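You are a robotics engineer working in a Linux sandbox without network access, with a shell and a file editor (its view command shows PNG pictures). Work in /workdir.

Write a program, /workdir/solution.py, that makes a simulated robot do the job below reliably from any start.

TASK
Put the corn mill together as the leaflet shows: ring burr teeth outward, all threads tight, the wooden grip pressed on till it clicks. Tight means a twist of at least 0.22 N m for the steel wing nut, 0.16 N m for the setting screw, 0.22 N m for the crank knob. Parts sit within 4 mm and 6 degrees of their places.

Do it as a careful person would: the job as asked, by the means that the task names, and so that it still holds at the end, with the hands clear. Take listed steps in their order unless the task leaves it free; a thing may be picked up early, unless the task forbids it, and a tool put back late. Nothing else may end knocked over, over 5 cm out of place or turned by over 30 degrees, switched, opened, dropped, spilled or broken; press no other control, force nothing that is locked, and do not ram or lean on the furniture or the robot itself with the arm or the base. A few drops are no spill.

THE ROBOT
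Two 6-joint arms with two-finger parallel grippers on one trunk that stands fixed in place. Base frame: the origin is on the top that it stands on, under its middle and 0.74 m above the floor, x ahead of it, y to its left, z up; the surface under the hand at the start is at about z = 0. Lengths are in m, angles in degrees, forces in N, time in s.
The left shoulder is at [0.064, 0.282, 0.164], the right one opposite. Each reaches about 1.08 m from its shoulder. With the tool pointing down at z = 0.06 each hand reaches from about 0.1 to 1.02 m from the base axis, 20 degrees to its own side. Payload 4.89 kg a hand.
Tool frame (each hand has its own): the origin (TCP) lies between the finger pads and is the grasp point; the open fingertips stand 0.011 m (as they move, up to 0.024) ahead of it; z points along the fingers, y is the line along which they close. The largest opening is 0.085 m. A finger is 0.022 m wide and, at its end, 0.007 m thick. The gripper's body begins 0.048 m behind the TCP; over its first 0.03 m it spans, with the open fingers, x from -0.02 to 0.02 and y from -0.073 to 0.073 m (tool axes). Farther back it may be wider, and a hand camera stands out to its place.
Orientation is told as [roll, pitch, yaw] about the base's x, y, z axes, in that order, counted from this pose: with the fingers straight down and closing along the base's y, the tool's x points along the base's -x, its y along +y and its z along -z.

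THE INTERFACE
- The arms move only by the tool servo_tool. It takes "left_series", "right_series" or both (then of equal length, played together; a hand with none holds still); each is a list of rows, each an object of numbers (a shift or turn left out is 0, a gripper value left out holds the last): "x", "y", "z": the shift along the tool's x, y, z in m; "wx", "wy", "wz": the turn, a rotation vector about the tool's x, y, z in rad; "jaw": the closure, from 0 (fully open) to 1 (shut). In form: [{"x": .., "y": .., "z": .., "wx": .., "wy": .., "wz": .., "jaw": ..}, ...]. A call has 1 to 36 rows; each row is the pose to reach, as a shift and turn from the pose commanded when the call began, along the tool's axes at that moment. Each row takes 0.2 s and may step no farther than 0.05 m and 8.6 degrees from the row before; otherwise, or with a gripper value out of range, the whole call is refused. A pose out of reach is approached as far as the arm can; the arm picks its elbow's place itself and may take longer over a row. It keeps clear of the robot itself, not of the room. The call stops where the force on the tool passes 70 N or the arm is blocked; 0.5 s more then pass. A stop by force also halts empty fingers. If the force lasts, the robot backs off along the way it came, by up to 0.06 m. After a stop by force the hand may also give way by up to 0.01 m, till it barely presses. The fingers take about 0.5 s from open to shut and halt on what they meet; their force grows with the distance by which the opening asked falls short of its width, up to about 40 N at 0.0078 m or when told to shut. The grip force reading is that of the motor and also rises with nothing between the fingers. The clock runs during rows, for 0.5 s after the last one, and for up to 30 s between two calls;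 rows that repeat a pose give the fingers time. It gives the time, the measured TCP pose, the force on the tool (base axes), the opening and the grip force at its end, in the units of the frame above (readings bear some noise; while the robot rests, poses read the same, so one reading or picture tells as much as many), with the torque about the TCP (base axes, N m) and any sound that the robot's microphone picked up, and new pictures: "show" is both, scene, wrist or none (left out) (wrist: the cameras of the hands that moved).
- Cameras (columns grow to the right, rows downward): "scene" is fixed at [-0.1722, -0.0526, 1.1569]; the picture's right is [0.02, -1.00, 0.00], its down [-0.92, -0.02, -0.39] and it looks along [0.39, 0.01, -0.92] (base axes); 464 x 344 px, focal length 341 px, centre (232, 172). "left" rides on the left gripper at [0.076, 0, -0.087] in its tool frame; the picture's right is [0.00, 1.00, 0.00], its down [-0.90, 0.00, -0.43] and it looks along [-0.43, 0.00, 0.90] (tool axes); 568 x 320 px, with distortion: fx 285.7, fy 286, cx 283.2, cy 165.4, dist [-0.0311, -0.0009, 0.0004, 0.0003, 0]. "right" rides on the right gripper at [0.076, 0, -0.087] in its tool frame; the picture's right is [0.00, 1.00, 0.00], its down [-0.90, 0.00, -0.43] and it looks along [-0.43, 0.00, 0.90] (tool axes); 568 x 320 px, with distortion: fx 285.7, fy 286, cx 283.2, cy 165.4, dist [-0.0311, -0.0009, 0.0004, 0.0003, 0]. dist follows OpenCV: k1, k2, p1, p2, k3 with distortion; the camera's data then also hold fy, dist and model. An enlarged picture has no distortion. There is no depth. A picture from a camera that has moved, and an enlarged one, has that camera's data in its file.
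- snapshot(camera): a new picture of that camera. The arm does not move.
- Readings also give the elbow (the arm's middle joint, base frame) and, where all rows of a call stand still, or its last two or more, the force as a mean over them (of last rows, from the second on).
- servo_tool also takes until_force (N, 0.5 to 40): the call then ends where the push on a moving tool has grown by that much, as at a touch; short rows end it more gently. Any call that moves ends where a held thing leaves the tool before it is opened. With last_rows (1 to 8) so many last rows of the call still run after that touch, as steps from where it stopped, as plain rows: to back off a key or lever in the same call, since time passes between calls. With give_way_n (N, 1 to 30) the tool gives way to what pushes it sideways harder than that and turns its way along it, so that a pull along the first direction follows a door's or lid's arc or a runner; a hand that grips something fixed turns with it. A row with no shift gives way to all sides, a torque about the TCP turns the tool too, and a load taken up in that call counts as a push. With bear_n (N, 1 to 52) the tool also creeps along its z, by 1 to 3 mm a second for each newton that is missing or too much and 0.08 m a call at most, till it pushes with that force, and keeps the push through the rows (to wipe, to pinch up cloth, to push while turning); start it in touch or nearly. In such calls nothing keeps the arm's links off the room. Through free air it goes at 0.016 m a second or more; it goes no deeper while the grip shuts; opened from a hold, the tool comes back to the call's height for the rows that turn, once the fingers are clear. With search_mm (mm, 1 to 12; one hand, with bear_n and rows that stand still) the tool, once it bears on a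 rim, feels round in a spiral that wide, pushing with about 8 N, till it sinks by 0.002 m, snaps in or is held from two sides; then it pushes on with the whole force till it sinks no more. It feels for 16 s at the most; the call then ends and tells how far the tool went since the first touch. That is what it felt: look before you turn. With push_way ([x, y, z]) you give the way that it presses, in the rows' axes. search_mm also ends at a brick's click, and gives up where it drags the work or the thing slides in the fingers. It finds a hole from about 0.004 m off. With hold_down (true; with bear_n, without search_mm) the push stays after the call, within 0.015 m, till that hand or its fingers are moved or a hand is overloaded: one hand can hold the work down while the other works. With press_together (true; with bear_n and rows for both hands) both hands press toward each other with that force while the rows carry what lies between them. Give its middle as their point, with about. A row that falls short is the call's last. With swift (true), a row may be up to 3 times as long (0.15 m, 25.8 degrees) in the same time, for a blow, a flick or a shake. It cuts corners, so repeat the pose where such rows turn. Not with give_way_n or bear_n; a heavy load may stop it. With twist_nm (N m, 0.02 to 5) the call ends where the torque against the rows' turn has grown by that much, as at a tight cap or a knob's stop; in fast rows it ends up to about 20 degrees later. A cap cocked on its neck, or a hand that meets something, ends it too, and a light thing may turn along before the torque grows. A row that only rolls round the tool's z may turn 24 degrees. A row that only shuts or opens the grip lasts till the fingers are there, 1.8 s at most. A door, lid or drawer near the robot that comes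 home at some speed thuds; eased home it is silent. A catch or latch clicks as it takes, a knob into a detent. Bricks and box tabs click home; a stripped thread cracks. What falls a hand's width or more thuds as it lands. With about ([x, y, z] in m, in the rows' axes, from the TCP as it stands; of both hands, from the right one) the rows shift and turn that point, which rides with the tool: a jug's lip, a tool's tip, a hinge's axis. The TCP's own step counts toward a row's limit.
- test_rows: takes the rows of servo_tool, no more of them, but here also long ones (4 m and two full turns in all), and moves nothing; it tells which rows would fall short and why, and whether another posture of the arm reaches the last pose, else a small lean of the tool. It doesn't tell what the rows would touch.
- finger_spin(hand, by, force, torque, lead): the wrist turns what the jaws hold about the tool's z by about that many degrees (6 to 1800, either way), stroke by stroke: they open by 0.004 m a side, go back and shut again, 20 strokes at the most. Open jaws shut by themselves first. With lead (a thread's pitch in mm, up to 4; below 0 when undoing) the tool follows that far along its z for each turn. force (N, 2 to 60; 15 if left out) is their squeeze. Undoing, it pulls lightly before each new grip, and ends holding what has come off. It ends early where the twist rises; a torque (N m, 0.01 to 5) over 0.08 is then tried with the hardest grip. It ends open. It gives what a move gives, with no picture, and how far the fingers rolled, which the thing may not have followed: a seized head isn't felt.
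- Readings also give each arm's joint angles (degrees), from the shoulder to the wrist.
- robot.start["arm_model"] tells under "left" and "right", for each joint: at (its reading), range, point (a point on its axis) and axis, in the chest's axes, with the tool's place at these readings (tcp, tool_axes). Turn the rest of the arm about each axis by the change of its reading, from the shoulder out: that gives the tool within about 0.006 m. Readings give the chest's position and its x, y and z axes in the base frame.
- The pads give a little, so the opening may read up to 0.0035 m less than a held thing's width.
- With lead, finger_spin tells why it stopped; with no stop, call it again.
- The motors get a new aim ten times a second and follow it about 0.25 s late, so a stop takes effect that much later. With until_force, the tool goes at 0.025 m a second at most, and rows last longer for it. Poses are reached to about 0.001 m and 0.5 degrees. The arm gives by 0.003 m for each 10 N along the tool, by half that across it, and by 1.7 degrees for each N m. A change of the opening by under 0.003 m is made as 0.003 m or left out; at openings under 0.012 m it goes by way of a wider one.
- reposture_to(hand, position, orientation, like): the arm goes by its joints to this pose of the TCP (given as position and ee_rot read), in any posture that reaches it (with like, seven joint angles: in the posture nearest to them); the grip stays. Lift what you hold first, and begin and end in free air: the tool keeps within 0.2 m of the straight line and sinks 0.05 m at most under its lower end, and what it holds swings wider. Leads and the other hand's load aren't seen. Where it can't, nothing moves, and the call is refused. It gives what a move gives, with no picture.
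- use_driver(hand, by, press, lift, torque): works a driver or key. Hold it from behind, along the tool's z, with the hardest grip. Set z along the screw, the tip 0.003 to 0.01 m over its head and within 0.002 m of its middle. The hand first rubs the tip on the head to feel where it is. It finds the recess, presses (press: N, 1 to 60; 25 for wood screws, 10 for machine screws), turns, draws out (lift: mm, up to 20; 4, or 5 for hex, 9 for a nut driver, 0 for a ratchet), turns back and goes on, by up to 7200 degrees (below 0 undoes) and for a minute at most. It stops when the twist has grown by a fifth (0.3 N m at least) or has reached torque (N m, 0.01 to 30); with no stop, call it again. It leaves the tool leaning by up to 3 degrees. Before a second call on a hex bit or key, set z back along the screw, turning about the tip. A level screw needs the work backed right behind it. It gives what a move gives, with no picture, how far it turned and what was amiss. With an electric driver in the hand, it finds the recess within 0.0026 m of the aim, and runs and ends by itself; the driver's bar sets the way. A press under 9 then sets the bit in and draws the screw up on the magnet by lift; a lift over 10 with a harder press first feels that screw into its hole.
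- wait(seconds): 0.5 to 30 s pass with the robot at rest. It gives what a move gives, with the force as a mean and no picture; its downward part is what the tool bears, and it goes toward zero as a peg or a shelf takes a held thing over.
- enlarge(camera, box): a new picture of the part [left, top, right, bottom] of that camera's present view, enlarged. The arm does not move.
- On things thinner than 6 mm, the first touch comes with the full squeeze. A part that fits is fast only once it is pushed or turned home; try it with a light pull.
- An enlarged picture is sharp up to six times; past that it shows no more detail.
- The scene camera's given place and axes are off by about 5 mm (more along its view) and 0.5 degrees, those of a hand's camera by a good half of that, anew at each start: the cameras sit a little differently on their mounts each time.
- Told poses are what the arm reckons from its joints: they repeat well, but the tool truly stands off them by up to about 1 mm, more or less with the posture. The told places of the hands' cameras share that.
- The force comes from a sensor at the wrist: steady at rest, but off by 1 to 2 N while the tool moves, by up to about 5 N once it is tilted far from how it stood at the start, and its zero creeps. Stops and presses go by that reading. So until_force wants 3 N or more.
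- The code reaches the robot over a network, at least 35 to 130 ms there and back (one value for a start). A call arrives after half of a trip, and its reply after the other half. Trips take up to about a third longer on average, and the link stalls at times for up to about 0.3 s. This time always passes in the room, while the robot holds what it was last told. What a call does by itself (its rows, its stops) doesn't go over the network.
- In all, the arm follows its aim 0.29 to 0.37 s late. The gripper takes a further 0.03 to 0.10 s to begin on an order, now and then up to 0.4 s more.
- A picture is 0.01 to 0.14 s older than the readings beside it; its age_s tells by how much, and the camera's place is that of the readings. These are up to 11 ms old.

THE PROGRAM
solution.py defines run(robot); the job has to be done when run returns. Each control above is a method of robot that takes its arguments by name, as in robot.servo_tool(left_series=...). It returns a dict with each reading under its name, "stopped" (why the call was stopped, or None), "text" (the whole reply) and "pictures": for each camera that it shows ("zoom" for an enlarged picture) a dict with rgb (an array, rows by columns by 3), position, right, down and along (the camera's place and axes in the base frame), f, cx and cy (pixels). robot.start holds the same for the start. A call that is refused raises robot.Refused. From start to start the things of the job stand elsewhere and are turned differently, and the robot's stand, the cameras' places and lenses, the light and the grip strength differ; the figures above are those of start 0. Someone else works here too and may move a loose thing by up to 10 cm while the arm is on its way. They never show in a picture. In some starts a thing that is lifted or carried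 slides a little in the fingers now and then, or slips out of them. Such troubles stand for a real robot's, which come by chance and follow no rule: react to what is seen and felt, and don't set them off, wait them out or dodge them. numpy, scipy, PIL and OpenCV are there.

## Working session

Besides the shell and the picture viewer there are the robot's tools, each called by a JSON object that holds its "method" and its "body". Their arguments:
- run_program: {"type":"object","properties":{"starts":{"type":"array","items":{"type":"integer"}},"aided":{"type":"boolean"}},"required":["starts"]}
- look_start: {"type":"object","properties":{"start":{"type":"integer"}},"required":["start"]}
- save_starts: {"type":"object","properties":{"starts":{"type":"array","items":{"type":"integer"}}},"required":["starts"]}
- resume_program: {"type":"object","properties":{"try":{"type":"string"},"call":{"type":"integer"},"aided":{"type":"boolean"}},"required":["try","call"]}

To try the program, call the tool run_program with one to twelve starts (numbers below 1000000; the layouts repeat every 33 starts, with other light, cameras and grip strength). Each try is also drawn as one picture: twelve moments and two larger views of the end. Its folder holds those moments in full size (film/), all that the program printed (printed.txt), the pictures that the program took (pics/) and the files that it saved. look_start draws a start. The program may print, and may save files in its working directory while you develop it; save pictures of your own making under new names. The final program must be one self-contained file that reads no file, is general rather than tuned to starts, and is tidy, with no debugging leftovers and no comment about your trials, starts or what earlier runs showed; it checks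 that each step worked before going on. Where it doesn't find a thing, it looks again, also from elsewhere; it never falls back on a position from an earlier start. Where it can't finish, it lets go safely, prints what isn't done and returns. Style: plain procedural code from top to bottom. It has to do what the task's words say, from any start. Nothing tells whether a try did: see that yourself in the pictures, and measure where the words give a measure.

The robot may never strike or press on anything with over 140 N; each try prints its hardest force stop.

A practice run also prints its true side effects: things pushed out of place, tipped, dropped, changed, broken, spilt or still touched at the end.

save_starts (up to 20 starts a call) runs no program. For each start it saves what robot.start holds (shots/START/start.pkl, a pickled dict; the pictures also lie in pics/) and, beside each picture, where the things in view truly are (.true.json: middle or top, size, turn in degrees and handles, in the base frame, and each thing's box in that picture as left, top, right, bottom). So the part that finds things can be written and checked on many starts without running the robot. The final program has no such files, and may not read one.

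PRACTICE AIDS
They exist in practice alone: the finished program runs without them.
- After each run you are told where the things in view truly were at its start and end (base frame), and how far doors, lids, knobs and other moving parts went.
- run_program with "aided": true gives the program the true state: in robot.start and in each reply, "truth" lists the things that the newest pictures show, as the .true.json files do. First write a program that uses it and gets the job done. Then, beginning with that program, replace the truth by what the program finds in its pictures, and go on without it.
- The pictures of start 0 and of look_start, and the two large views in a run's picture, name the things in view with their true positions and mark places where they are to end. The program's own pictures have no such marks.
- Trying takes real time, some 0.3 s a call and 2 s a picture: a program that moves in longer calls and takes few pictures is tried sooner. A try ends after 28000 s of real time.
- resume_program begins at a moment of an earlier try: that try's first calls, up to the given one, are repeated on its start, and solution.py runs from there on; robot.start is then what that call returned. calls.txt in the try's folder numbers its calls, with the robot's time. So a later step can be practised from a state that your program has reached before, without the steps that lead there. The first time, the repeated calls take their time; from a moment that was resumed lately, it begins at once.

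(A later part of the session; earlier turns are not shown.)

{"method": "run_program", "body": {"starts": [0,3,5,7,8,13,16,17,18,19], "aided": true}}

```text
start 0: the program ran to its end; ended at 2100 s after 993 calls; force stops 0; side effects: none; picture: runs/036_start0/film.png
truly, at the start (base frame, m): ring burr middle [0.256, -0.049, 0.005], turned 62.0 degrees; mill auger middle [0.503, -0.059, 0.02], turned -3.0 degrees; hub burr middle [0.09, -0.17, 0.015], turned 20.0 degrees; mill yoke middle [0.395, -0.14, 0.01], turned 33.0 degrees; corn mill crank middle [0.211, 0.255, 0.03], turned 57.0 degrees; corn hopper middle [0.529, 0.355, 0.045], turned 99.0 degrees; setting screw middle [0.376, -0.384, 0.009], turned -38.0 degrees; crank knob middle [0.445, 0.133, 0.01], turned -18.0 degrees; leaflet middle [0.689, -0.144, 0.133], turned -86.0 degrees
truly, at the end (base frame, m): ring burr middle [0.347, 0.079, 0.134], turned -179.0 degrees; mill auger middle [0.347, 0.144, 0.134], turned -178.0 degrees; hub burr middle [0.348, 0.057, 0.134], turned -179.0 degrees; mill yoke middle [0.349, 0.025, 0.134], turned 105.0 degrees; corn mill crank middle [0.348, 0.238, 0.087], turned -179.0 degrees; corn hopper middle [0.6, 0.442, 0.045], turned -172.0 degrees; setting screw middle [0.349, 0.019, 0.134], turned 1.0 degrees; crank knob middle [0.344, 0.232, 0.137], turned -179.0 degrees; crank grip middle [0.352, 0.258, 0.039], turned -179.0 degrees

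start 3: the program ran to its end; ended at 1616 s after 742 calls; force stops 0; side effects: none; picture: runs/036_start3/film.png
truly, at the start (base frame, m): ring burr middle [0.126, -0.08, 0.005], turned -63.0 degrees; mill auger middle [0.513, -0.073, 0.02], turned -7.0 degrees; hub burr middle [0.223, -0.246, 0.015], turned -176.0 degrees; mill yoke middle [0.41, -0.124, 0.01], turned -1.0 degrees; corn mill crank middle [0.505, 0.191, 0.03], turned 46.0 degrees; corn hopper middle [0.331, 0.287, 0.045], turned 53.0 degrees; steel wing nut middle [0.22, 0.175, 0.009], turned 3.0 degrees; steel wing nut middle [0.303, -0.008, 0.009], turned -152.0 degrees; setting screw middle [0.319, -0.129, 0.009], turned -127.0 degrees; crank knob middle [0.217, 0.115, 0.01], turned -30.0 degrees; crank grip middle [0.338, 0.567, 0.015], turned 129.0 degrees; leaflet middle [0.691, -0.114, 0.133], turned -88.0 degrees
truly, at the end (base frame, m): ring burr middle [0.368, 0.094, 0.134], turned -180.0 degrees; mill auger middle [0.368, 0.159, 0.134], turned -180.0 degrees; hub burr middle [0.368, 0.072, 0.134], turned -180.0 degrees; mill yoke middle [0.368, 0.039, 0.134], turned 98.0 degrees; corn mill crank middle [0.369, 0.252, 0.087], turned -180.0 degrees; corn hopper middle [0.597, 0.38, 0.045], turned 142.0 degrees; steel wing nut middle [0.306, 0.031, 0.135], turned -180.0 degrees; setting screw middle [0.368, 0.033, 0.134], turned 0.0 degrees; crank knob middle [0.371, 0.246, 0.132], turned 0.0 degrees; crank grip middle [0.371, 0.272, 0.039], turned 0.0 degrees

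start 5: the program ran to its end; ended at 1881 s after 852 calls; force stops 0; side effects: none; picture: runs/036_start5/film.png
truly, at the start (base frame, m): ring burr middle [0.196, -0.111, 0.005], turned 151.0 degrees; mill auger middle [0.431, -0.22, 0.02], turned 7.0 degrees; hub burr middle [0.171, -0.299, 0.015], turned -45.0 degrees; mill yoke middle [0.338, -0.426, 0.01], turned -81.0 degrees; corn mill crank middle [0.48, 0.119, 0.03], turned 115.0 degrees; corn hopper middle [0.351, 0.276, 0.045], turned -99.0 degrees; steel wing nut middle [0.52, -0.026, 0.009], turned 179.0 degrees; setting screw middle [0.352, -0.153, 0.009], turned -89.0 degrees; crank knob middle [0.233, 0.234, 0.01], turned -47.0 degrees; crank grip middle [0.397, 0.462, 0.015], turned 87.0 degrees; leaflet middle [0.665, -0.254, 0.133], turned -89.0 degrees; screw block middle [0.346, -0.349, 0.018], turned -91.0 degrees
truly, at the end (base frame, m): ring burr middle [0.334, 0.026, 0.134], turned -1.0 degrees; mill auger middle [0.335, 0.091, 0.134], turned 179.0 degrees; hub burr middle [0.333, 0.004, 0.134], turned 179.0 degrees; mill yoke middle [0.333, -0.029, 0.134], turned 80.0 degrees; corn mill crank middle [0.338, 0.185, 0.087], turned 179.0 degrees; corn hopper middle [0.336, 0.088, 0.214], turned 33.0 degrees; steel wing nut middle [0.271, -0.035, 0.135], turned 179.0 degrees; steel wing nut middle [0.395, -0.037, 0.135], turned 179.0 degrees; setting screw middle [0.333, -0.034, 0.134], turned -1.0 degrees; crank knob middle [0.339, 0.179, 0.132], turned -1.0 degrees; crank grip middle [0.34, 0.205, 0.039], turned -1.0 degrees

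start 7: the program ran to its end; ended at 4040 s after 1742 calls; force stops 0; side effects: none; picture: runs/036_start7/film.png
truly, at the start (base frame, m): ring burr middle [0.372, -0.312, 0.005], turned -176.0 degrees; mill auger middle [0.503, -0.18, 0.02], turned -1.0 degrees; hub burr middle [0.134, -0.283, 0.015], turned -97.0 degrees; mill yoke middle [0.505, 0.074, 0.01], turned -98.0 degrees; corn mill crank middle [0.138, -0.04, 0.03], turned 58.0 degrees; corn hopper middle [0.446, 0.202, 0.045], turned 50.0 degrees; steel wing nut middle [0.207, 0.222, 0.009], turned 176.0 degrees; steel wing nut middle [0.241, -0.125, 0.009], turned 95.0 degrees; setting screw middle [0.375, -0.147, 0.009], turned 0.0 degrees; crank knob middle [0.153, 0.106, 0.01], turned 7.0 degrees; crank grip middle [0.509, 0.335, 0.015], turned 170.0 degrees; leaflet middle [0.668, -0.317, 0.133], turned -91.0 degrees
truly, at the end (base frame, m): ring burr middle [0.358, -0.04, 0.134], turned -179.0 degrees; mill auger middle [0.356, 0.025, 0.134], turned -179.0 degrees; hub burr middle [0.357, -0.062, 0.134], turned 1.0 degrees; mill yoke middle [0.359, -0.095, 0.134], turned 1.0 degrees; corn mill crank middle [0.357, 0.119, 0.087], turned -179.0 degrees; corn hopper middle [0.581, 0.182, 0.045], turned 140.0 degrees; setting screw middle [0.359, -0.101, 0.134], turned 1.0 degrees; crank knob middle [0.352, 0.113, 0.133], turned -179.0 degrees; crank grip middle [0.359, 0.139, 0.039], turned 1.0 degrees

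start 8: the program ran to its end; ended at 1844 s after 835 calls; force stops 0; side effects: none; picture: runs/036_start8/film.png
truly, at the start (base frame, m): ring burr middle [0.223, -0.243, 0.005], turned -58.0 degrees; mill auger middle [0.496, -0.38, 0.02], turned 24.0 degrees; hub burr middle [0.063, -0.19, 0.015], turned 75.0 degrees; mill yoke middle [0.516, -0.103, 0.01], turned 105.0 degrees; corn mill crank middle [0.169, 0.174, 0.03], turned 59.0 degrees; corn hopper middle [0.319, 0.178, 0.045], turned 85.0 degrees; steel wing nut middle [0.386, -0.219, 0.009], turned 139.0 degrees; setting screw middle [0.318, -0.433, 0.009], turned 114.0 degrees; crank knob middle [0.347, 0.375, 0.01], turned 63.0 degrees; crank grip middle [0.224, -0.096, 0.015], turned -60.0 degrees; screw block middle [0.406, -0.508, 0.018], turned -83.0 degrees; leaflet middle [0.705, -0.345, 0.133], turned -91.0 degrees
truly, at the end (base frame, m): ring burr middle [0.343, -0.137, 0.134], turned -173.0 degrees; mill auger middle [0.335, -0.073, 0.134], turned -173.0 degrees; hub burr middle [0.345, -0.159, 0.134], turned 7.0 degrees; mill yoke middle [0.349, -0.192, 0.134], turned 102.0 degrees; corn mill crank middle [0.325, 0.02, 0.087], turned -173.0 degrees; corn hopper middle [0.336, -0.075, 0.214], turned 77.0 degrees; steel wing nut middle [0.411, -0.192, 0.135], turned -173.0 degrees; steel wing nut middle [0.288, -0.206, 0.135], turned 7.0 degrees; setting screw middle [0.35, -0.198, 0.134], turned 7.0 degrees; crank knob middle [0.328, 0.015, 0.132], turned 7.0 degrees; crank grip middle [0.324, 0.04, 0.039], turned 7.0 degrees

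start 13: the program ran to its end; ended at 2232 s after 1118 calls; force stops 0; side effects: none; picture: runs/036_start13/film.png
truly, at the start (base frame, m): ring burr middle [0.16, -0.107, 0.005], turned 124.0 degrees; mill auger middle [0.44, -0.288, 0.02], turned -4.0 degrees; hub burr middle [0.216, -0.355, 0.015], turned 0.0 degrees; mill yoke middle [0.345, -0.205, 0.01], turned 27.0 degrees; corn mill crank middle [0.489, 0.086, 0.03], turned 67.0 degrees; corn hopper middle [0.21, 0.311, 0.045], turned 71.0 degrees; steel wing nut middle [0.135, 0.025, 0.009], turned -106.0 degrees; setting screw middle [0.081, -0.237, 0.009], turned 97.0 degrees; crank knob middle [0.128, 0.09, 0.01], turned 75.0 degrees; crank grip middle [0.206, 0.102, 0.015], turned 77.0 degrees; leaflet middle [0.608, -0.301, 0.133], turned -85.0 degrees; screw block middle [0.32, -0.407, 0.018], turned -91.0 degrees
truly, at the end (base frame, m): ring burr middle [0.309, -0.031, 0.134], turned -1.0 degrees; mill auger middle [0.31, 0.034, 0.134], turned 179.0 degrees; hub burr middle [0.307, -0.053, 0.134], turned 179.0 degrees; mill yoke middle [0.307, -0.086, 0.134], turned 92.0 degrees; corn mill crank middle [0.314, 0.128, 0.087], turned 179.0 degrees; corn hopper middle [0.54, 0.282, 0.045], turned 160.0 degrees; steel wing nut middle [0.245, -0.092, 0.135], turned 179.0 degrees; setting screw middle [0.307, -0.092, 0.134], turned -1.0 degrees; crank knob middle [0.309, 0.122, 0.133], turned 179.0 degrees; crank grip middle [0.317, 0.147, 0.039], turned -1.0 degrees

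start 16: the program ran to its end; ended at 1596 s after 765 calls; force stops 0; side effects: none; picture: runs/036_start16/film.png
truly, at the start (base frame, m): mill auger middle [0.495, -0.143, 0.02], turned 18.0 degrees; hub burr middle [0.136, -0.257, 0.015], turned -33.0 degrees; mill yoke middle [0.209, -0.105, 0.01], turned 135.0 degrees; corn mill crank middle [0.508, 0.166, 0.03], turned 75.0 degrees; corn hopper middle [0.456, 0.353, 0.045], turned -132.0 degrees; setting screw middle [0.453, 0.003, 0.009], turned -16.0 degrees; crank knob middle [0.324, 0.24, 0.01], turned -3.0 degrees; crank grip middle [0.209, 0.4, 0.015], turned 37.0 degrees; leaflet middle [0.669, -0.174, 0.133], turned -84.0 degrees
truly, at the end (base frame, m): ring burr middle [0.335, 0.068, 0.134], turned -174.0 degrees; mill auger middle [0.328, 0.135, 0.134], turned 5.0 degrees; hub burr middle [0.338, 0.048, 0.134], turned 6.0 degrees; mill yoke middle [0.342, 0.014, 0.134], turned -175.0 degrees; corn mill crank middle [0.508, 0.166, 0.03], turned 75.0 degrees; corn hopper middle [0.456, 0.353, 0.045], turned -132.0 degrees; steel wing nut middle [0.281, -0.001, 0.135], turned -174.0 degrees; steel wing nut middle [0.404, 0.013, 0.135], turned -174.0 degrees; setting screw middle [0.343, 0.008, 0.134], turned 6.0 degrees; crank knob middle [0.324, 0.24, 0.01], turned -3.0 degrees; crank grip middle [0.209, 0.4, 0.015], turned 37.0 degrees

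start 17: the program ran to its end; ended at 892 s after 407 calls; force stops 0; side effects: none; picture: runs/036_start17/film.png
truly, at the start (base frame, m): ring burr middle [0.072, -0.163, 0.005], turned 52.0 degrees; mill auger middle [0.401, -0.187, 0.02], turned 2.0 degrees; hub burr middle [0.193, -0.322, 0.015], turned -147.0 degrees; mill yoke middle [0.335, -0.224, 0.01], turned 0.0 degrees; corn mill crank middle [0.037, 0.258, 0.03], turned 136.0 degrees; corn hopper middle [0.428, 0.08, 0.045], turned 115.0 degrees; steel wing nut middle [0.467, -0.062, 0.009], turned 95.0 degrees; setting screw middle [0.061, -0.162, 0.011], turned -92.0 degrees; crank knob middle [0.15, 0.031, 0.01], turned 161.0 degrees; crank grip middle [0.22, 0.146, 0.015], turned 75.0 degrees; leaflet middle [0.646, -0.259, 0.133], turned -91.0 degrees; screw block middle [0.331, -0.376, 0.018], turned -91.0 degrees
truly, at the end (base frame, m): ring burr middle [0.318, -0.001, 0.134], turned -1.0 degrees; mill auger middle [0.32, 0.066, 0.134], turned -173.0 degrees; hub burr middle [0.318, -0.021, 0.134], turned 7.0 degrees; mill yoke middle [0.319, -0.056, 0.134], turned -43.0 degrees; corn mill crank middle [0.037, 0.258, 0.03], turned 136.0 degrees; corn hopper middle [0.559, 0.2, 0.045], turned -154.0 degrees; steel wing nut middle [0.46, 0.027, 0.009], turned 94.0 degrees; steel wing nut middle [0.379, -0.064, 0.135], turned -1.0 degrees; setting screw middle [0.22, -0.163, 0.008], turned 45.0 degrees; crank knob middle [0.15, 0.031, 0.01], turned 161.0 degrees; crank grip middle [0.22, 0.146, 0.015], turned 75.0 degrees

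start 18: the program ran to its end; ended at 2406 s after 1127 calls; force stops 0; side effects: none; picture: runs/036_start18/film.png
truly, at the start (base frame, m): ring burr middle [0.32, -0.036, 0.005], turned -83.0 degrees; mill auger middle [0.459, -0.164, 0.02], turned -11.0 degrees; hub burr middle [0.103, -0.299, 0.015], turned -81.0 degrees; mill yoke middle [0.477, 0.02, 0.01], turned 46.0 degrees; corn mill crank middle [0.292, 0.406, 0.03], turned -122.0 degrees; corn hopper middle [0.512, 0.424, 0.045], turned 107.0 degrees; steel wing nut middle [0.511, 0.139, 0.009], turned -160.0 degrees; setting screw middle [0.29, -0.059, 0.018], turned -61.0 degrees; crank knob middle [0.237, 0.253, 0.01], turned 47.0 degrees; crank grip middle [0.459, 0.274, 0.015], turned 166.0 degrees; leaflet middle [0.675, -0.108, 0.133], turned -86.0 degrees; screw block middle [0.369, -0.303, 0.018], turned -90.0 degrees
truly, at the end (base frame, m): ring burr middle [0.347, 0.072, 0.134], turned -180.0 degrees; mill auger middle [0.347, 0.137, 0.134], turned -179.0 degrees; hub burr middle [0.347, 0.05, 0.134], turned -179.0 degrees; mill yoke middle [0.348, 0.017, 0.134], turned 83.0 degrees; corn mill crank middle [0.35, 0.231, 0.087], turned -179.0 degrees; corn hopper middle [0.602, 0.381, 0.045], turned -163.0 degrees; steel wing nut middle [0.409, 0.01, 0.135], turned -180.0 degrees; steel wing nut middle [0.285, 0.01, 0.135], turned -180.0 degrees; setting screw middle [0.348, 0.012, 0.134], turned 0.0 degrees; crank knob middle [0.347, 0.225, 0.138], turned -1.0 degrees; crank grip middle [0.353, 0.251, 0.039], turned 0.0 degrees

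start 19: the program ran to its end; ended at 1609 s after 754 calls; force stops 0; side effects: none; picture: runs/036_start19/film.png
truly, at the start (base frame, m): ring burr middle [0.146, -0.066, 0.005], turned -138.0 degrees; mill auger middle [0.493, -0.239, 0.02], turned 10.0 degrees; hub burr middle [0.294, -0.324, 0.015], turned 2.0 degrees; mill yoke middle [0.361, -0.173, 0.01], turned 172.0 degrees; corn mill crank middle [0.535, 0.091, 0.03], turned 11.0 degrees; corn hopper middle [0.236, 0.235, 0.045], turned -169.0 degrees; steel wing nut middle [0.222, 0.091, 0.009], turned 128.0 degrees; steel wing nut middle [0.152, -0.236, 0.009], turned -105.0 degrees; setting screw middle [0.406, -0.349, 0.032], turned -10.0 degrees; crank knob middle [0.466, -0.019, 0.01], turned -3.0 degrees; crank grip middle [0.24, 0.416, 0.015], turned 146.0 degrees; leaflet middle [0.667, -0.268, 0.133], turned -83.0 degrees; screw block middle [0.407, -0.314, 0.018], turned -108.0 degrees
truly, at the end (base frame, m): ring burr middle [0.349, -0.032, 0.134], turned 4.0 degrees; mill auger middle [0.345, 0.033, 0.134], turned -176.0 degrees; hub burr middle [0.351, -0.054, 0.134], turned 4.0 degrees; mill yoke middle [0.353, -0.087, 0.134], turned 5.0 degrees; corn mill crank middle [0.343, 0.127, 0.087], turned -176.0 degrees; corn hopper middle [0.56, 0.262, 0.045], turned -80.0 degrees; steel wing nut middle [0.415, -0.091, 0.135], turned 4.0 degrees; steel wing nut middle [0.291, -0.098, 0.135], turned 4.0 degrees; setting screw middle [0.353, -0.093, 0.134], turned -176.0 degrees; crank knob middle [0.338, 0.128, 0.137], turned -176.0 degrees
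```

```bash
cd /workdir; grep -E "TROUBLE|CRASH|DONE" runs/036_start*/log.txt | cut -c1-220; wc -l dev/s*.py; cat lg
```

```text
runs/036_start0/log.txt:[79 174s] DONE ring [0.4 0.8] wall 213 cpu 29 MB 326 robot 174
runs/036_start0/log.txt:[126 272s] DONE auger [0.5 0.1] wall 297 cpu 34 MB 326 robot 272
runs/036_start0/log.txt:[166 351s] TROUBLE the hub has slipped out of the fingers wall 352 cpu 36 MB 326 robot 351
runs/036_start0/log.txt:[205 421s] DONE hub [0.8 0.2] wall 419 cpu 39 MB 326 robot 421
runs/036_start0/log.txt:[237 478s] DONE yoke [2.1 0.6] wall 467 cpu 42 MB 326 robot 478
runs/036_start0/log.txt:[344 706s] DONE nut 1 [1.2 2.8] wall 675 cpu 48 MB 326 robot 706
runs/036_start0/log.txt:[446 920s] DONE nut 2 [0.6 0.9] wall 877 cpu 53 MB 326 robot 920
runs/036_start0/log.txt:[558 1147s] DONE screw [2.3 0.7] wall 1102 cpu 60 MB 326 robot 1147
runs/036_start0/log.txt:[574 1184s] TROUBLE the crank has slipped out of the fingers wall 1130 cpu 63 MB 326 robot 1184
runs/036_start0/log.txt:[620 1286s] DONE crank [1.4 0.3] wall 1218 cpu 75 MB 361 robot 1286
runs/036_start0/log.txt:[637 1333s] TROUBLE the knob has slipped out of the fingers wall 1248 cpu 76 MB 361 robot 1333
runs/036_start0/log.txt:[820 1759s] DONE knob [1.3 1.4] wall 1819 cpu 97 MB 361 robot 1759
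runs/036_start0/log.txt:[881 1884s] TROUBLE the grip does not sit in its place wall 1949 cpu 106 MB 361 robot 1884
runs/036_start0/log.txt:[895 1914s] TROUBLE the grip does not sit in its place wall 1982 cpu 108 MB 361 robot 1914
runs/036_start0/log.txt:[907 1936s] TROUBLE the grip does not sit in its place wall 2010 cpu 110 MB 361 robot 1936
runs/036_start0/log.txt:[919 1958s] TROUBLE the grip does not sit in its place wall 2040 cpu 112 MB 361 robot 1958
runs/036_start0/log.txt:[931 1980s] TROUBLE the grip does not sit in its place wall 2069 cpu 114 MB 361 robot 1980
runs/036_start0/log.txt:[943 2002s] TROUBLE the grip does not sit in its place wall 2099 cpu 116 MB 361 robot 2002
runs/036_start0/log.txt:[955 2024s] TROUBLE the grip does not sit in its place wall 2127 cpu 118 MB 361 robot 2024
runs/036_start0/log.txt:[967 2046s] TROUBLE the grip does not sit in its place wall 2155 cpu 120 MB 361 robot 2046
runs/036_start0/log.txt:[979 2067s] TROUBLE the grip does not sit in its place wall 2181 cpu 122 MB 361 robot 2067
runs/036_start0/log.txt:[991 2089s] TROUBLE the grip does not sit in its place wall 2206 cpu 124 MB 361 robot 2089
runs/036_start0/log.txt:[991 2089s] TROUBLE the grip could not be fitted wall 2206 cpu 124 MB 361 robot 2089
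runs/036_start13/log.txt:[71 159s] DONE ring [0.6 0.6] wall 187 cpu 25 MB 310 robot 159
runs/036_start13/log.txt:[118 261s] DONE auger [1.2 0.3] wall 277 cpu 29 MB 310 robot 261
runs/036_start13/log.txt:[147 315s] DONE hub [0.6 0.3] wall 324 cpu 32 MB 310 robot 315
runs/036_start13/log.txt:[176 366s] DONE yoke [1.5 0.8] wall 371 cpu 34 MB 310 robot 366
runs/036_start13/log.txt:[287 591s] DONE nut 1 [0.5 0.5] wall 585 cpu 41 MB 310 robot 591
runs/036_start13/log.txt:[583 1008s] DONE nut 2 [0.3 2. ] wall 1028 cpu 48 MB 310 robot 1008
runs/036_start13/log.txt:[686 1238s] DONE screw [1.2 0.4] wall 1239 cpu 57 MB 310 robot 1238
runs/036_start13/log.txt:[733 1336s] DONE crank [2.  0.4] wall 1322 cpu 64 MB 310 robot 1336
runs/036_start13/log.txt:[879 1665s] DONE knob [1.9 1.7] wall 1877 cpu 70 MB 310 robot 1665
runs/036_start13/log.txt:[934 1802s] TROUBLE the grip does not sit in its place wall 2028 cpu 81 MB 310 robot 1802
runs/036_start13/log.txt:[953 1844s] TROUBLE the grip does not sit in its place wall 2070 cpu 84 MB 310 robot 1844
runs/036_start13/log.txt:[973 1890s] TROUBLE the grip does not sit in its place wall 2115 cpu 87 MB 310 robot 1890
runs/036_start13/log.txt:[993 1936s] TROUBLE the grip does not sit in its place wall 2157 cpu 90 MB 310 robot 1936
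runs/036_start13/log.txt:[1013 1981s] TROUBLE the grip does not sit in its place wall 2197 cpu 93 MB 310 robot 1981
runs/036_start13/log.txt:[1033 2027s] TROUBLE the grip does not sit in its place wall 2238 cpu 96 MB 310 robot 2027
runs/036_start13/log.txt:[1053 2073s] TROUBLE the grip does not sit in its place wall 2278 cpu 99 MB 310 robot 2073
runs/036_start13/log.txt:[1073 2119s] TROUBLE the grip does not sit in its place wall 2320 cpu 102 MB 310 robot 2119
runs/036_start13/log.txt:[1093 2165s] TROUBLE the grip does not sit in its place wall 2359 cpu 105 MB 310 robot 2165
runs/036_start13/log.txt:[1113 2210s] TROUBLE the grip does not sit in its place wall 2402 cpu 108 MB 310 robot 2210
runs/036_start13/log.txt:[1113 2210s] TROUBLE the grip could not be fitted wall 2402 cpu 108 MB 310 robot 2210
runs/036_start16/log.txt:[96 219s] DONE ring [0.5 0.6] wall 229 cpu 25 MB 325 robot 219
runs/036_start16/log.txt:[145 331s] DONE auger [1.1 0.2] wall 321 cpu 29 MB 325 robot 331
runs/036_start16/log.txt:[181 403s] DONE hub [0.9 0.4] wall 393 cpu 32 MB 325 robot 403
runs/036_start16/log.txt:[213 469s] DONE yoke [1.4 1.7] wall 448 cpu 35 MB 325 robot 469
runs/036_start16/log.txt:[315 693s] DONE nut 1 [0.7 1.6] wall 663 cpu 41 MB 325 robot 693
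runs/036_start16/log.txt:[430 961s] DONE nut 2 [0.9 0.4] wall 910 cpu 49 MB 325 robot 961
runs/036_start16/log.txt:[527 1181s] TROUBLE the screw does not sit in its place wall 1127 cpu 55 MB 325 robot 1181
runs/036_start16/log.txt:[555 1230s] TROUBLE the screw does not sit in its place wall 1168 cpu 61 MB 325 robot 1230
runs/036_start16/log.txt:[580 1274s] TROUBLE the screw does not sit in its place wall 1204 cpu 66 MB 325 robot 1274
runs/036_start16/log.txt:[609 1322s] TROUBLE the screw does not sit in its place wall 1246 cpu 72 MB 325 robot 1322
runs/036_start16/log.txt:[638 1370s] TROUBLE the screw does not sit in its place wall 1288 cpu 78 MB 325 robot 1370
runs/036_start16/log.txt:[663 1413s] TROUBLE the screw does not sit in its place wall 1326 cpu 83 MB 325 robot 1413
runs/036_start16/log.txt:[688 1456s] TROUBLE the screw does not sit in its place wall 1363 cpu 88 MB 325 robot 1456
runs/036_start16/log.txt:[713 1499s] TROUBLE the screw does not sit in its place wall 1402 cpu 94 MB 325 robot 1499
runs/036_start16/log.txt:[738 1543s] TROUBLE the screw does not sit in its place wall 1442 cpu 99 MB 325 robot 1543
runs/036_start16/log.txt:[763 1586s] TROUBLE the screw does not sit in its place wall 1480 cpu 104 MB 325 robot 1586
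runs/036_start16/log.txt:[763 1586s] TROUBLE the screw could not be fitted wall 1480 cpu 104 MB 325 robot 1586
runs/036_start17/log.txt:[119 269s] DONE ring [0.4 0.9] wall 292 cpu 32 MB 320 robot 269
runs/036_start17/log.txt:[165 371s] DONE auger [0.3 0.2] wall 379 cpu 36 MB 320 robot 371
runs/036_start17/log.txt:[203 449s] DONE hub [0.8 0.4] wall 454 cpu 39 MB 320 robot 449
runs/036_start17/log.txt:[234 511s] DONE yoke [1.8 0.8] wall 512 cpu 42 MB 320 robot 511
runs/036_start17/log.txt:[336 729s] DONE nut 1 [0.9 3.2] wall 718 cpu 46 MB 320 robot 729
runs/036_start17/log.txt:[407 892s] CRASH Traceback (most recent call last):
runs/036_start18/log.txt:[116 262s] DONE ring [0.6 0.5] wall 275 cpu 33 MB 328 robot 262
runs/036_start18/log.txt:[166 371s] DONE auger [0.6 0.2] wall 370 cpu 38 MB 328 robot 371
runs/036_start18/log.txt:[234 481s] TROUBLE the hub does not go on wall 501 cpu 40 MB 328 robot 481
runs/036_start18/log.txt:[265 561s] TROUBLE the hub has slipped out of the fingers wall 572 cpu 42 MB 328 robot 561
runs/036_start18/log.txt:[293 631s] TROUBLE it found no way there; nothing moved wall 629 cpu 47 MB 328 robot 631
runs/036_start18/log.txt:[337 717s] DONE hub [0.9 0.4] wall 714 cpu 51 MB 328 robot 717
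runs/036_start18/log.txt:[374 789s] TROUBLE the yoke has slipped out of the fingers wall 766 cpu 53 MB 328 robot 789
runs/036_start18/log.txt:[411 860s] DONE yoke [1.5 1.1] wall 830 cpu 58 MB 328 robot 860
runs/036_start18/log.txt:[511 1076s] DONE nut 1 [0.8 3.1] wall 1032 cpu 63 MB 328 robot 1076
runs/036_start18/log.txt:[614 1304s] DONE nut 2 [0.7 0.7] wall 1232 cpu 68 MB 328 robot 1304
runs/036_start18/log.txt:[706 1520s] DONE screw [1.8 0.4] wall 1445 cpu 73 MB 328 robot 1520
runs/036_start18/log.txt:[754 1622s] DONE crank [2.  0.6] wall 1530 cpu 80 MB 328 robot 1622
runs/036_start18/log.txt:[952 2038s] DONE knob [1.1 1.1] wall 2233 cpu 86 MB 328 robot 2038
runs/036_start18/log.txt:[993 2134s] TROUBLE the grip does not sit in its place wall 2326 cpu 94 MB 328 robot 2134
runs/036_start18/log.txt:[1007 2163s] TROUBLE the grip does not sit in its place wall 2354 cpu 96 MB 328 robot 2163
runs/036_start18/log.txt:[1019 2186s] TROUBLE the grip does not sit in its place wall 2379 cpu 98 MB 328 robot 2186
runs/036_start18/log.txt:[1031 2209s] TROUBLE the grip does not sit in its place wall 2404 cpu 100 MB 328 robot 2209
runs/036_start18/log.txt:[1043 2232s] TROUBLE the grip does not sit in its place wall 2430 cpu 101 MB 328 robot 2232
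runs/036_start18/log.txt:[1055 2256s] TROUBLE the grip does not sit in its place wall 2455 cpu 103 MB 328 robot 2256
runs/036_start18/log.txt:[1083 2312s] TROUBLE the left hand has met something wall 2501 cpu 112 MB 328 robot 2312
runs/036_start18/log.txt:[1099 2349s] TROUBLE the grip does not sit in its place wall 2534 cpu 114 MB 328 robot 2349
runs/036_start18/log.txt:[1112 2373s] TROUBLE the grip does not sit in its place wall 2560 cpu 116 MB 328 robot 2373
runs/036_start18/log.txt:[1124 2395s] TROUBLE the grip does not sit in its place wall 2584 cpu 117 MB 328 robot 2395
runs/036_start18/log.txt:[1124 2395s] TROUBLE the grip could not be fitted wall 2584 cpu 117 MB 328 robot 2395
runs/036_start19/log.txt:[96 220s] DONE ring [0.8 0.5] wall 238 cpu 26 MB 323 robot 220
runs/036_start19/log.txt:[145 336s] DONE auger [0.7 0.1] wall 330 cpu 30 MB 323 robot 336
runs/036_start19/log.txt:[176 396s] DONE hub [6.2 0.2] wall 389 cpu 33 MB 323 robot 396
runs/036_start19/log.txt:[190 427s] TROUBLE the yoke has slipped out of the fingers wall 410 cpu 33 MB 323 robot 427
runs/036_start19/log.txt:[227 495s] DONE yoke [1.5 0.7] wall 470 cpu 38 MB 323 robot 495
runs/036_start19/log.txt:[329 722s] DONE nut 1 [0.5 2.2] wall 674 cpu 43 MB 323 robot 722
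runs/036_start19/log.txt:[430 948s] DONE nut 2 [0.6 0.7] wall 881 cpu 49 MB 323 robot 948
runs/036_start19/log.txt:[530 1179s] DONE screw [2.3 1.1] wall 1126 cpu 55 MB 323 robot 1179
runs/036_start19/log.txt:[577 1281s] DONE crank [2.  0.4] wall 1213 cpu 62 MB 323 robot 1281
runs/036_start19/log.txt:[613 1359s] TROUBLE the right hand has met something wall 1270 cpu 65 MB 323 robot 1359
runs/036_start19/log.txt:[630 1388s] TROUBLE the right hand has met something wall 1292 cpu 68 MB 323 robot 1388
runs/036_start19/log.txt:[645 1414s] TROUBLE the right hand has met something wall 1314 cpu 71 MB 323 robot 1414
runs/036_start19/log.txt:[660 1440s] TROUBLE the right hand has met something wall 1334 cpu 74 MB 323 robot 1440
runs/036_start19/log.txt:[675 1466s] TROUBLE the right hand has met something wall 1354 cpu 77 MB 323 robot 1466
runs/036_start19/log.txt:[690 1492s] TROUBLE the right hand has met something wall 1375 cpu 80 MB 323 robot 1492
runs/036_start19/log.txt:[705 1518s] TROUBLE the right hand has met something wall 1397 cpu 84 MB 323 robot 1518
runs/036_start19/log.txt:[720 1544s] TROUBLE the right hand has met something wall 1419 cpu 87 MB 323 robot 1544
runs/036_start19/log.txt:[735 1570s] TROUBLE the right hand has met something wall 1439 cpu 90 MB 323 robot 1570
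runs/036_start19/log.txt:[750 1596s] TROUBLE the right hand has met something wall 1461 cpu 93 MB 323 robot 1596
runs/036_start19/log.txt:[750 1596s] TROUBLE the knob could not be fitted wall 1461 cpu 93 MB 323 robot 1596
runs/036_start3/log.txt:[73 157s] DONE ring [0.9 0.3] wall 188 cpu 25 MB 321 robot 157
runs/036_start3/log.txt:[121 257s] DONE auger [0.5 0.3] wall 275 cpu 29 MB 321 robot 257
runs/036_start3/log.txt:[153 316s] DONE hub [0.9 0.6] wall 327 cpu 32 MB 321 robot 316
runs/036_start3/log.txt:[185 376s] DONE yoke [1.6 0.8] wall 381 cpu 35 MB 321 robot 376
runs/036_start3/log.txt:[284 596s] DONE nut 1 [0.5 2.1] wall 584 cpu 40 MB 321 robot 596
runs/036_start3/log.txt:[389 823s] DONE nut 2 [1.  0.8] wall 791 cpu 45 MB 321 robot 823
runs/036_start3/log.txt:[485 1036s] DONE screw [1.6 0.5] wall 999 cpu 51 MB 321 robot 1036
runs/036_start3/log.txt:[534 1143s] DONE crank [1.8 0.3] wall 1093 cpu 58 MB 321 robot 1143
runs/036_start3/log.txt:[661 1460s] DONE knob [1.2 0.6] wall 1589 cpu 63 MB 321 robot 1460
runs/036_start3/log.txt:[702 1554s] TROUBLE the grip does not sit in its place wall 1681 cpu 70 MB 321 robot 1554
runs/036_start3/log.txt:[708 1566s] TROUBLE the left arm has no room where it has to go wall 1689 cpu 71 MB 321 robot 1566
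runs/036_start3/log.txt:[712 1570s] TROUBLE the left arm has no room where it has to go wall 1693 cpu 72 MB 321 robot 1570
runs/036_start3/log.txt:[716 1576s] TROUBLE the left arm has no room where it has to go wall 1697 cpu 73 MB 321 robot 1576
runs/036_start3/log.txt:[720 1581s] TROUBLE the left arm has no room where it has to go wall 1702 cpu 74 MB 321 robot 1581
runs/036_start3/log.txt:[724 1586s] TROUBLE the left arm has no room where it has to go wall 1706 cpu 75 MB 321 robot 1586
runs/036_start3/log.txt:[728 1591s] TROUBLE the left arm has no room where it has to go wall 1710 cpu 76 MB 321 robot 1591
runs/036_start3/log.txt:[732 1596s] TROUBLE the left arm has no room where it has to go wall 1715 cpu 77 MB 321 robot 1596
runs/036_start3/log.txt:[736 1601s] TROUBLE the left arm has no room where it has to go wall 1720 cpu 78 MB 321 robot 1601
runs/036_start3/log.txt:[740 1606s] TROUBLE the left arm has no room where it has to go wall 1725 cpu 79 MB 321 robot 1606
runs/036_start3/log.txt:[740 1606s] TROUBLE the grip could not be fitted wall 1725 cpu 79 MB 321 robot 1606
runs/036_start5/log.txt:[96 214s] DONE ring [0.7 0.4] wall 225 cpu 25 MB 324 robot 214
runs/036_start5/log.txt:[144 322s] DONE auger [1.  0.2] wall 315 cpu 29 MB 324 robot 322
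runs/036_start5/log.txt:[160 363s] TROUBLE it found no way there; nothing moved wall 349 cpu 29 MB 324 robot 363
runs/036_start5/log.txt:[206 460s] DONE hub [0.7 0.4] wall 440 cpu 34 MB 324 robot 460
runs/036_start5/log.txt:[238 520s] DONE yoke [1.  1.3] wall 497 cpu 37 MB 324 robot 520
runs/036_start5/log.txt:[339 742s] DONE nut 1 [0.6 2.7] wall 705 cpu 42 MB 324 robot 742
runs/036_start5/log.txt:[471 1031s] DONE nut 2 [1.2 0.6] wall 972 cpu 53 MB 324 robot 1031
runs/036_start5/log.txt:[581 1270s] DONE screw [3.  0.3] wall 1201 cpu 59 MB 324 robot 1270
runs/036_start5/log.txt:[629 1373s] DONE crank [1.7 0.2] wall 1286 cpu 65 MB 324 robot 1373
runs/036_start5/log.txt:[773 1710s] DONE knob [1.2 0.9] wall 1848 cpu 72 MB 324 robot 1710
runs/036_start5/log.txt:[818 1806s] DONE grip [2.5 0.6] wall 1954 cpu 81 MB 324 robot 1806
runs/036_start5/log.txt:[848 1868s] DONE hopper [0.7 0.6] wall 2013 cpu 85 MB 457 robot 1868
runs/036_start7/log.txt:[87 188s] DONE ring [0.7 0.3] wall 208 cpu 27 MB 320 robot 188
runs/036_start7/log.txt:[135 294s] DONE auger [1.3 0.4] wall 297 cpu 31 MB 320 robot 294
runs/036_start7/log.txt:[172 370s] DONE hub [0.7 0.2] wall 364 cpu 34 MB 320 robot 370
runs/036_start7/log.txt:[202 431s] DONE yoke [1.7 1.6] wall 417 cpu 37 MB 320 robot 431
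runs/036_start7/log.txt:[303 661s] DONE nut 1 [0.8 3.2] wall 641 cpu 42 MB 320 robot 661
runs/036_start7/log.txt:[418 914s] DONE nut 2 [0.7 0.7] wall 892 cpu 49 MB 320 robot 914
runs/036_start7/log.txt:[522 1137s] DONE screw [1.9 0.7] wall 1115 cpu 55 MB 320 robot 1137
runs/036_start7/log.txt:[555 1213s] TROUBLE the crank has slipped out of the fingers wall 1172 cpu 57 MB 320 robot 1213
runs/036_start7/log.txt:[800 1798s] TROUBLE the crank can't be picked up wall 1633 cpu 124 MB 364 robot 1798
runs/036_start7/log.txt:[864 1953s] TROUBLE the crank has slipped out of the fingers wall 1755 cpu 142 MB 364 robot 1953
runs/036_start7/log.txt:[1017 2334s] TROUBLE the crank has slipped out of the fingers wall 2085 cpu 197 MB 364 robot 2334
runs/036_start7/log.txt:[1234 2877s] TROUBLE the crank can't be picked up wall 2523 cpu 279 MB 364 robot 2877
runs/036_start7/log.txt:[1442 3384s] TROUBLE the crank can't be picked up wall 2922 cpu 338 MB 364 robot 3384
runs/036_start7/log.txt:[1454 3412s] TROUBLE the crank has slipped out of the fingers wall 2940 cpu 338 MB 364 robot 3412
runs/036_start7/log.txt:[1517 3547s] DONE crank [2.  0.4] wall 3055 cpu 354 MB 364 robot 3547
runs/036_start7/log.txt:[1660 3883s] DONE knob [1.9 1. ] wall 3581 cpu 360 MB 364 robot 3883
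runs/036_start7/log.txt:[1701 3975s] TROUBLE the grip does not sit in its place wall 3674 cpu 367 MB 364 robot 3975
runs/036_start7/log.txt:[1707 3987s] TROUBLE the left arm has no room where it has to go wall 3683 cpu 368 MB 364 robot 3987
runs/036_start7/log.txt:[1711 3992s] TROUBLE the left arm has no room where it has to go wall 3688 cpu 369 MB 364 robot 3992
runs/036_start7/log.txt:[1715 3997s] TROUBLE the left arm has no room where it has to go wall 3692 cpu 371 MB 364 robot 3997
runs/036_start7/log.txt:[1719 4002s] TROUBLE the left arm has no room where it has to go wall 3698 cpu 372 MB 364 robot 4002
runs/036_start7/log.txt:[1723 4007s] TROUBLE the left arm has no room where it has to go wall 3702 cpu 373 MB 364 robot 4007
runs/036_start7/log.txt:[1727 4013s] TROUBLE the left arm has no room where it has to go wall 3707 cpu 374 MB 364 robot 4013
runs/036_start7/log.txt:[1731 4018s] TROUBLE the left arm has no room where it has to go wall 3712 cpu 375 MB 364 robot 4018
runs/036_start7/log.txt:[1735 4023s] TROUBLE the left arm has no room where it has to go wall 3716 cpu 376 MB 364 robot 4023
runs/036_start7/log.txt:[1739 4028s] TROUBLE the left arm has no room where it has to go wall 3722 cpu 378 MB 364 robot 4028
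runs/036_start7/log.txt:[1739 4028s] TROUBLE the grip could not be fitted wall 3722 cpu 378 MB 364 robot 4028
runs/036_start8/log.txt:[77 176s] TROUBLE the ring has slipped out of the fingers wall 187 cpu 22 MB 323 robot 176
runs/036_start8/log.txt:[121 262s] DONE ring [0.7 0.1] wall 264 cpu 27 MB 323 robot 262
runs/036_start8/log.txt:[169 371s] DONE auger [0.9 0.5] wall 354 cpu 31 MB 323 robot 371
runs/036_start8/log.txt:[201 435s] DONE hub [1.7 0.3] wall 417 cpu 34 MB 323 robot 435
runs/036_start8/log.txt:[231 493s] DONE yoke [1.7 1.4] wall 468 cpu 37 MB 323 robot 493
runs/036_start8/log.txt:[258 551s] TROUBLE the nut 1 has slipped out of the fingers wall 519 cpu 40 MB 323 robot 551
runs/036_start8/log.txt:[337 730s] DONE nut 1 [1.3 1.2] wall 695 cpu 45 MB 323 robot 730
runs/036_start8/log.txt:[426 939s] DONE nut 2 [0.6 2.5] wall 892 cpu 51 MB 323 robot 939
runs/036_start8/log.txt:[532 1178s] DONE screw [1.5 0.9] wall 1154 cpu 57 MB 323 robot 1178
runs/036_start8/log.txt:[582 1286s] DONE crank [2.3 0.5] wall 1240 cpu 64 MB 323 robot 1286
runs/036_start8/log.txt:[724 1609s] DONE knob [1.8 1. ] wall 1747 cpu 69 MB 323 robot 1609
runs/036_start8/log.txt:[804 1782s] DONE grip [3.  0.8] wall 1914 cpu 79 MB 323 robot 1782
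runs/036_start8/log.txt:[833 1834s] DONE hopper [0.7 0.2] wall 1967 cpu 83 MB 323 robot 1834
   86 dev/s0_head.py
  108 dev/s1_shapes.py
  194 dev/s2_fit.py
  446 dev/s3_arm.py
  237 dev/s4_find.py
  158 dev/s5_look.py
  307 dev/s6_hand.py
  549 dev/s7_steps.py
   12 dev/show.py
 2097 total
#!/bin/bash
# lg RUN [from-pattern] [exclude regex]
awk "/${2:-.}/{f=1} f" /workdir/runs/$1/log.txt | grep -v -E "anchor|${3:-zzzz}" | sed -E 's/  */ /g; s/^\[([0-9]+) [0-9]+s\]/\1/' | cut -c1-230
```

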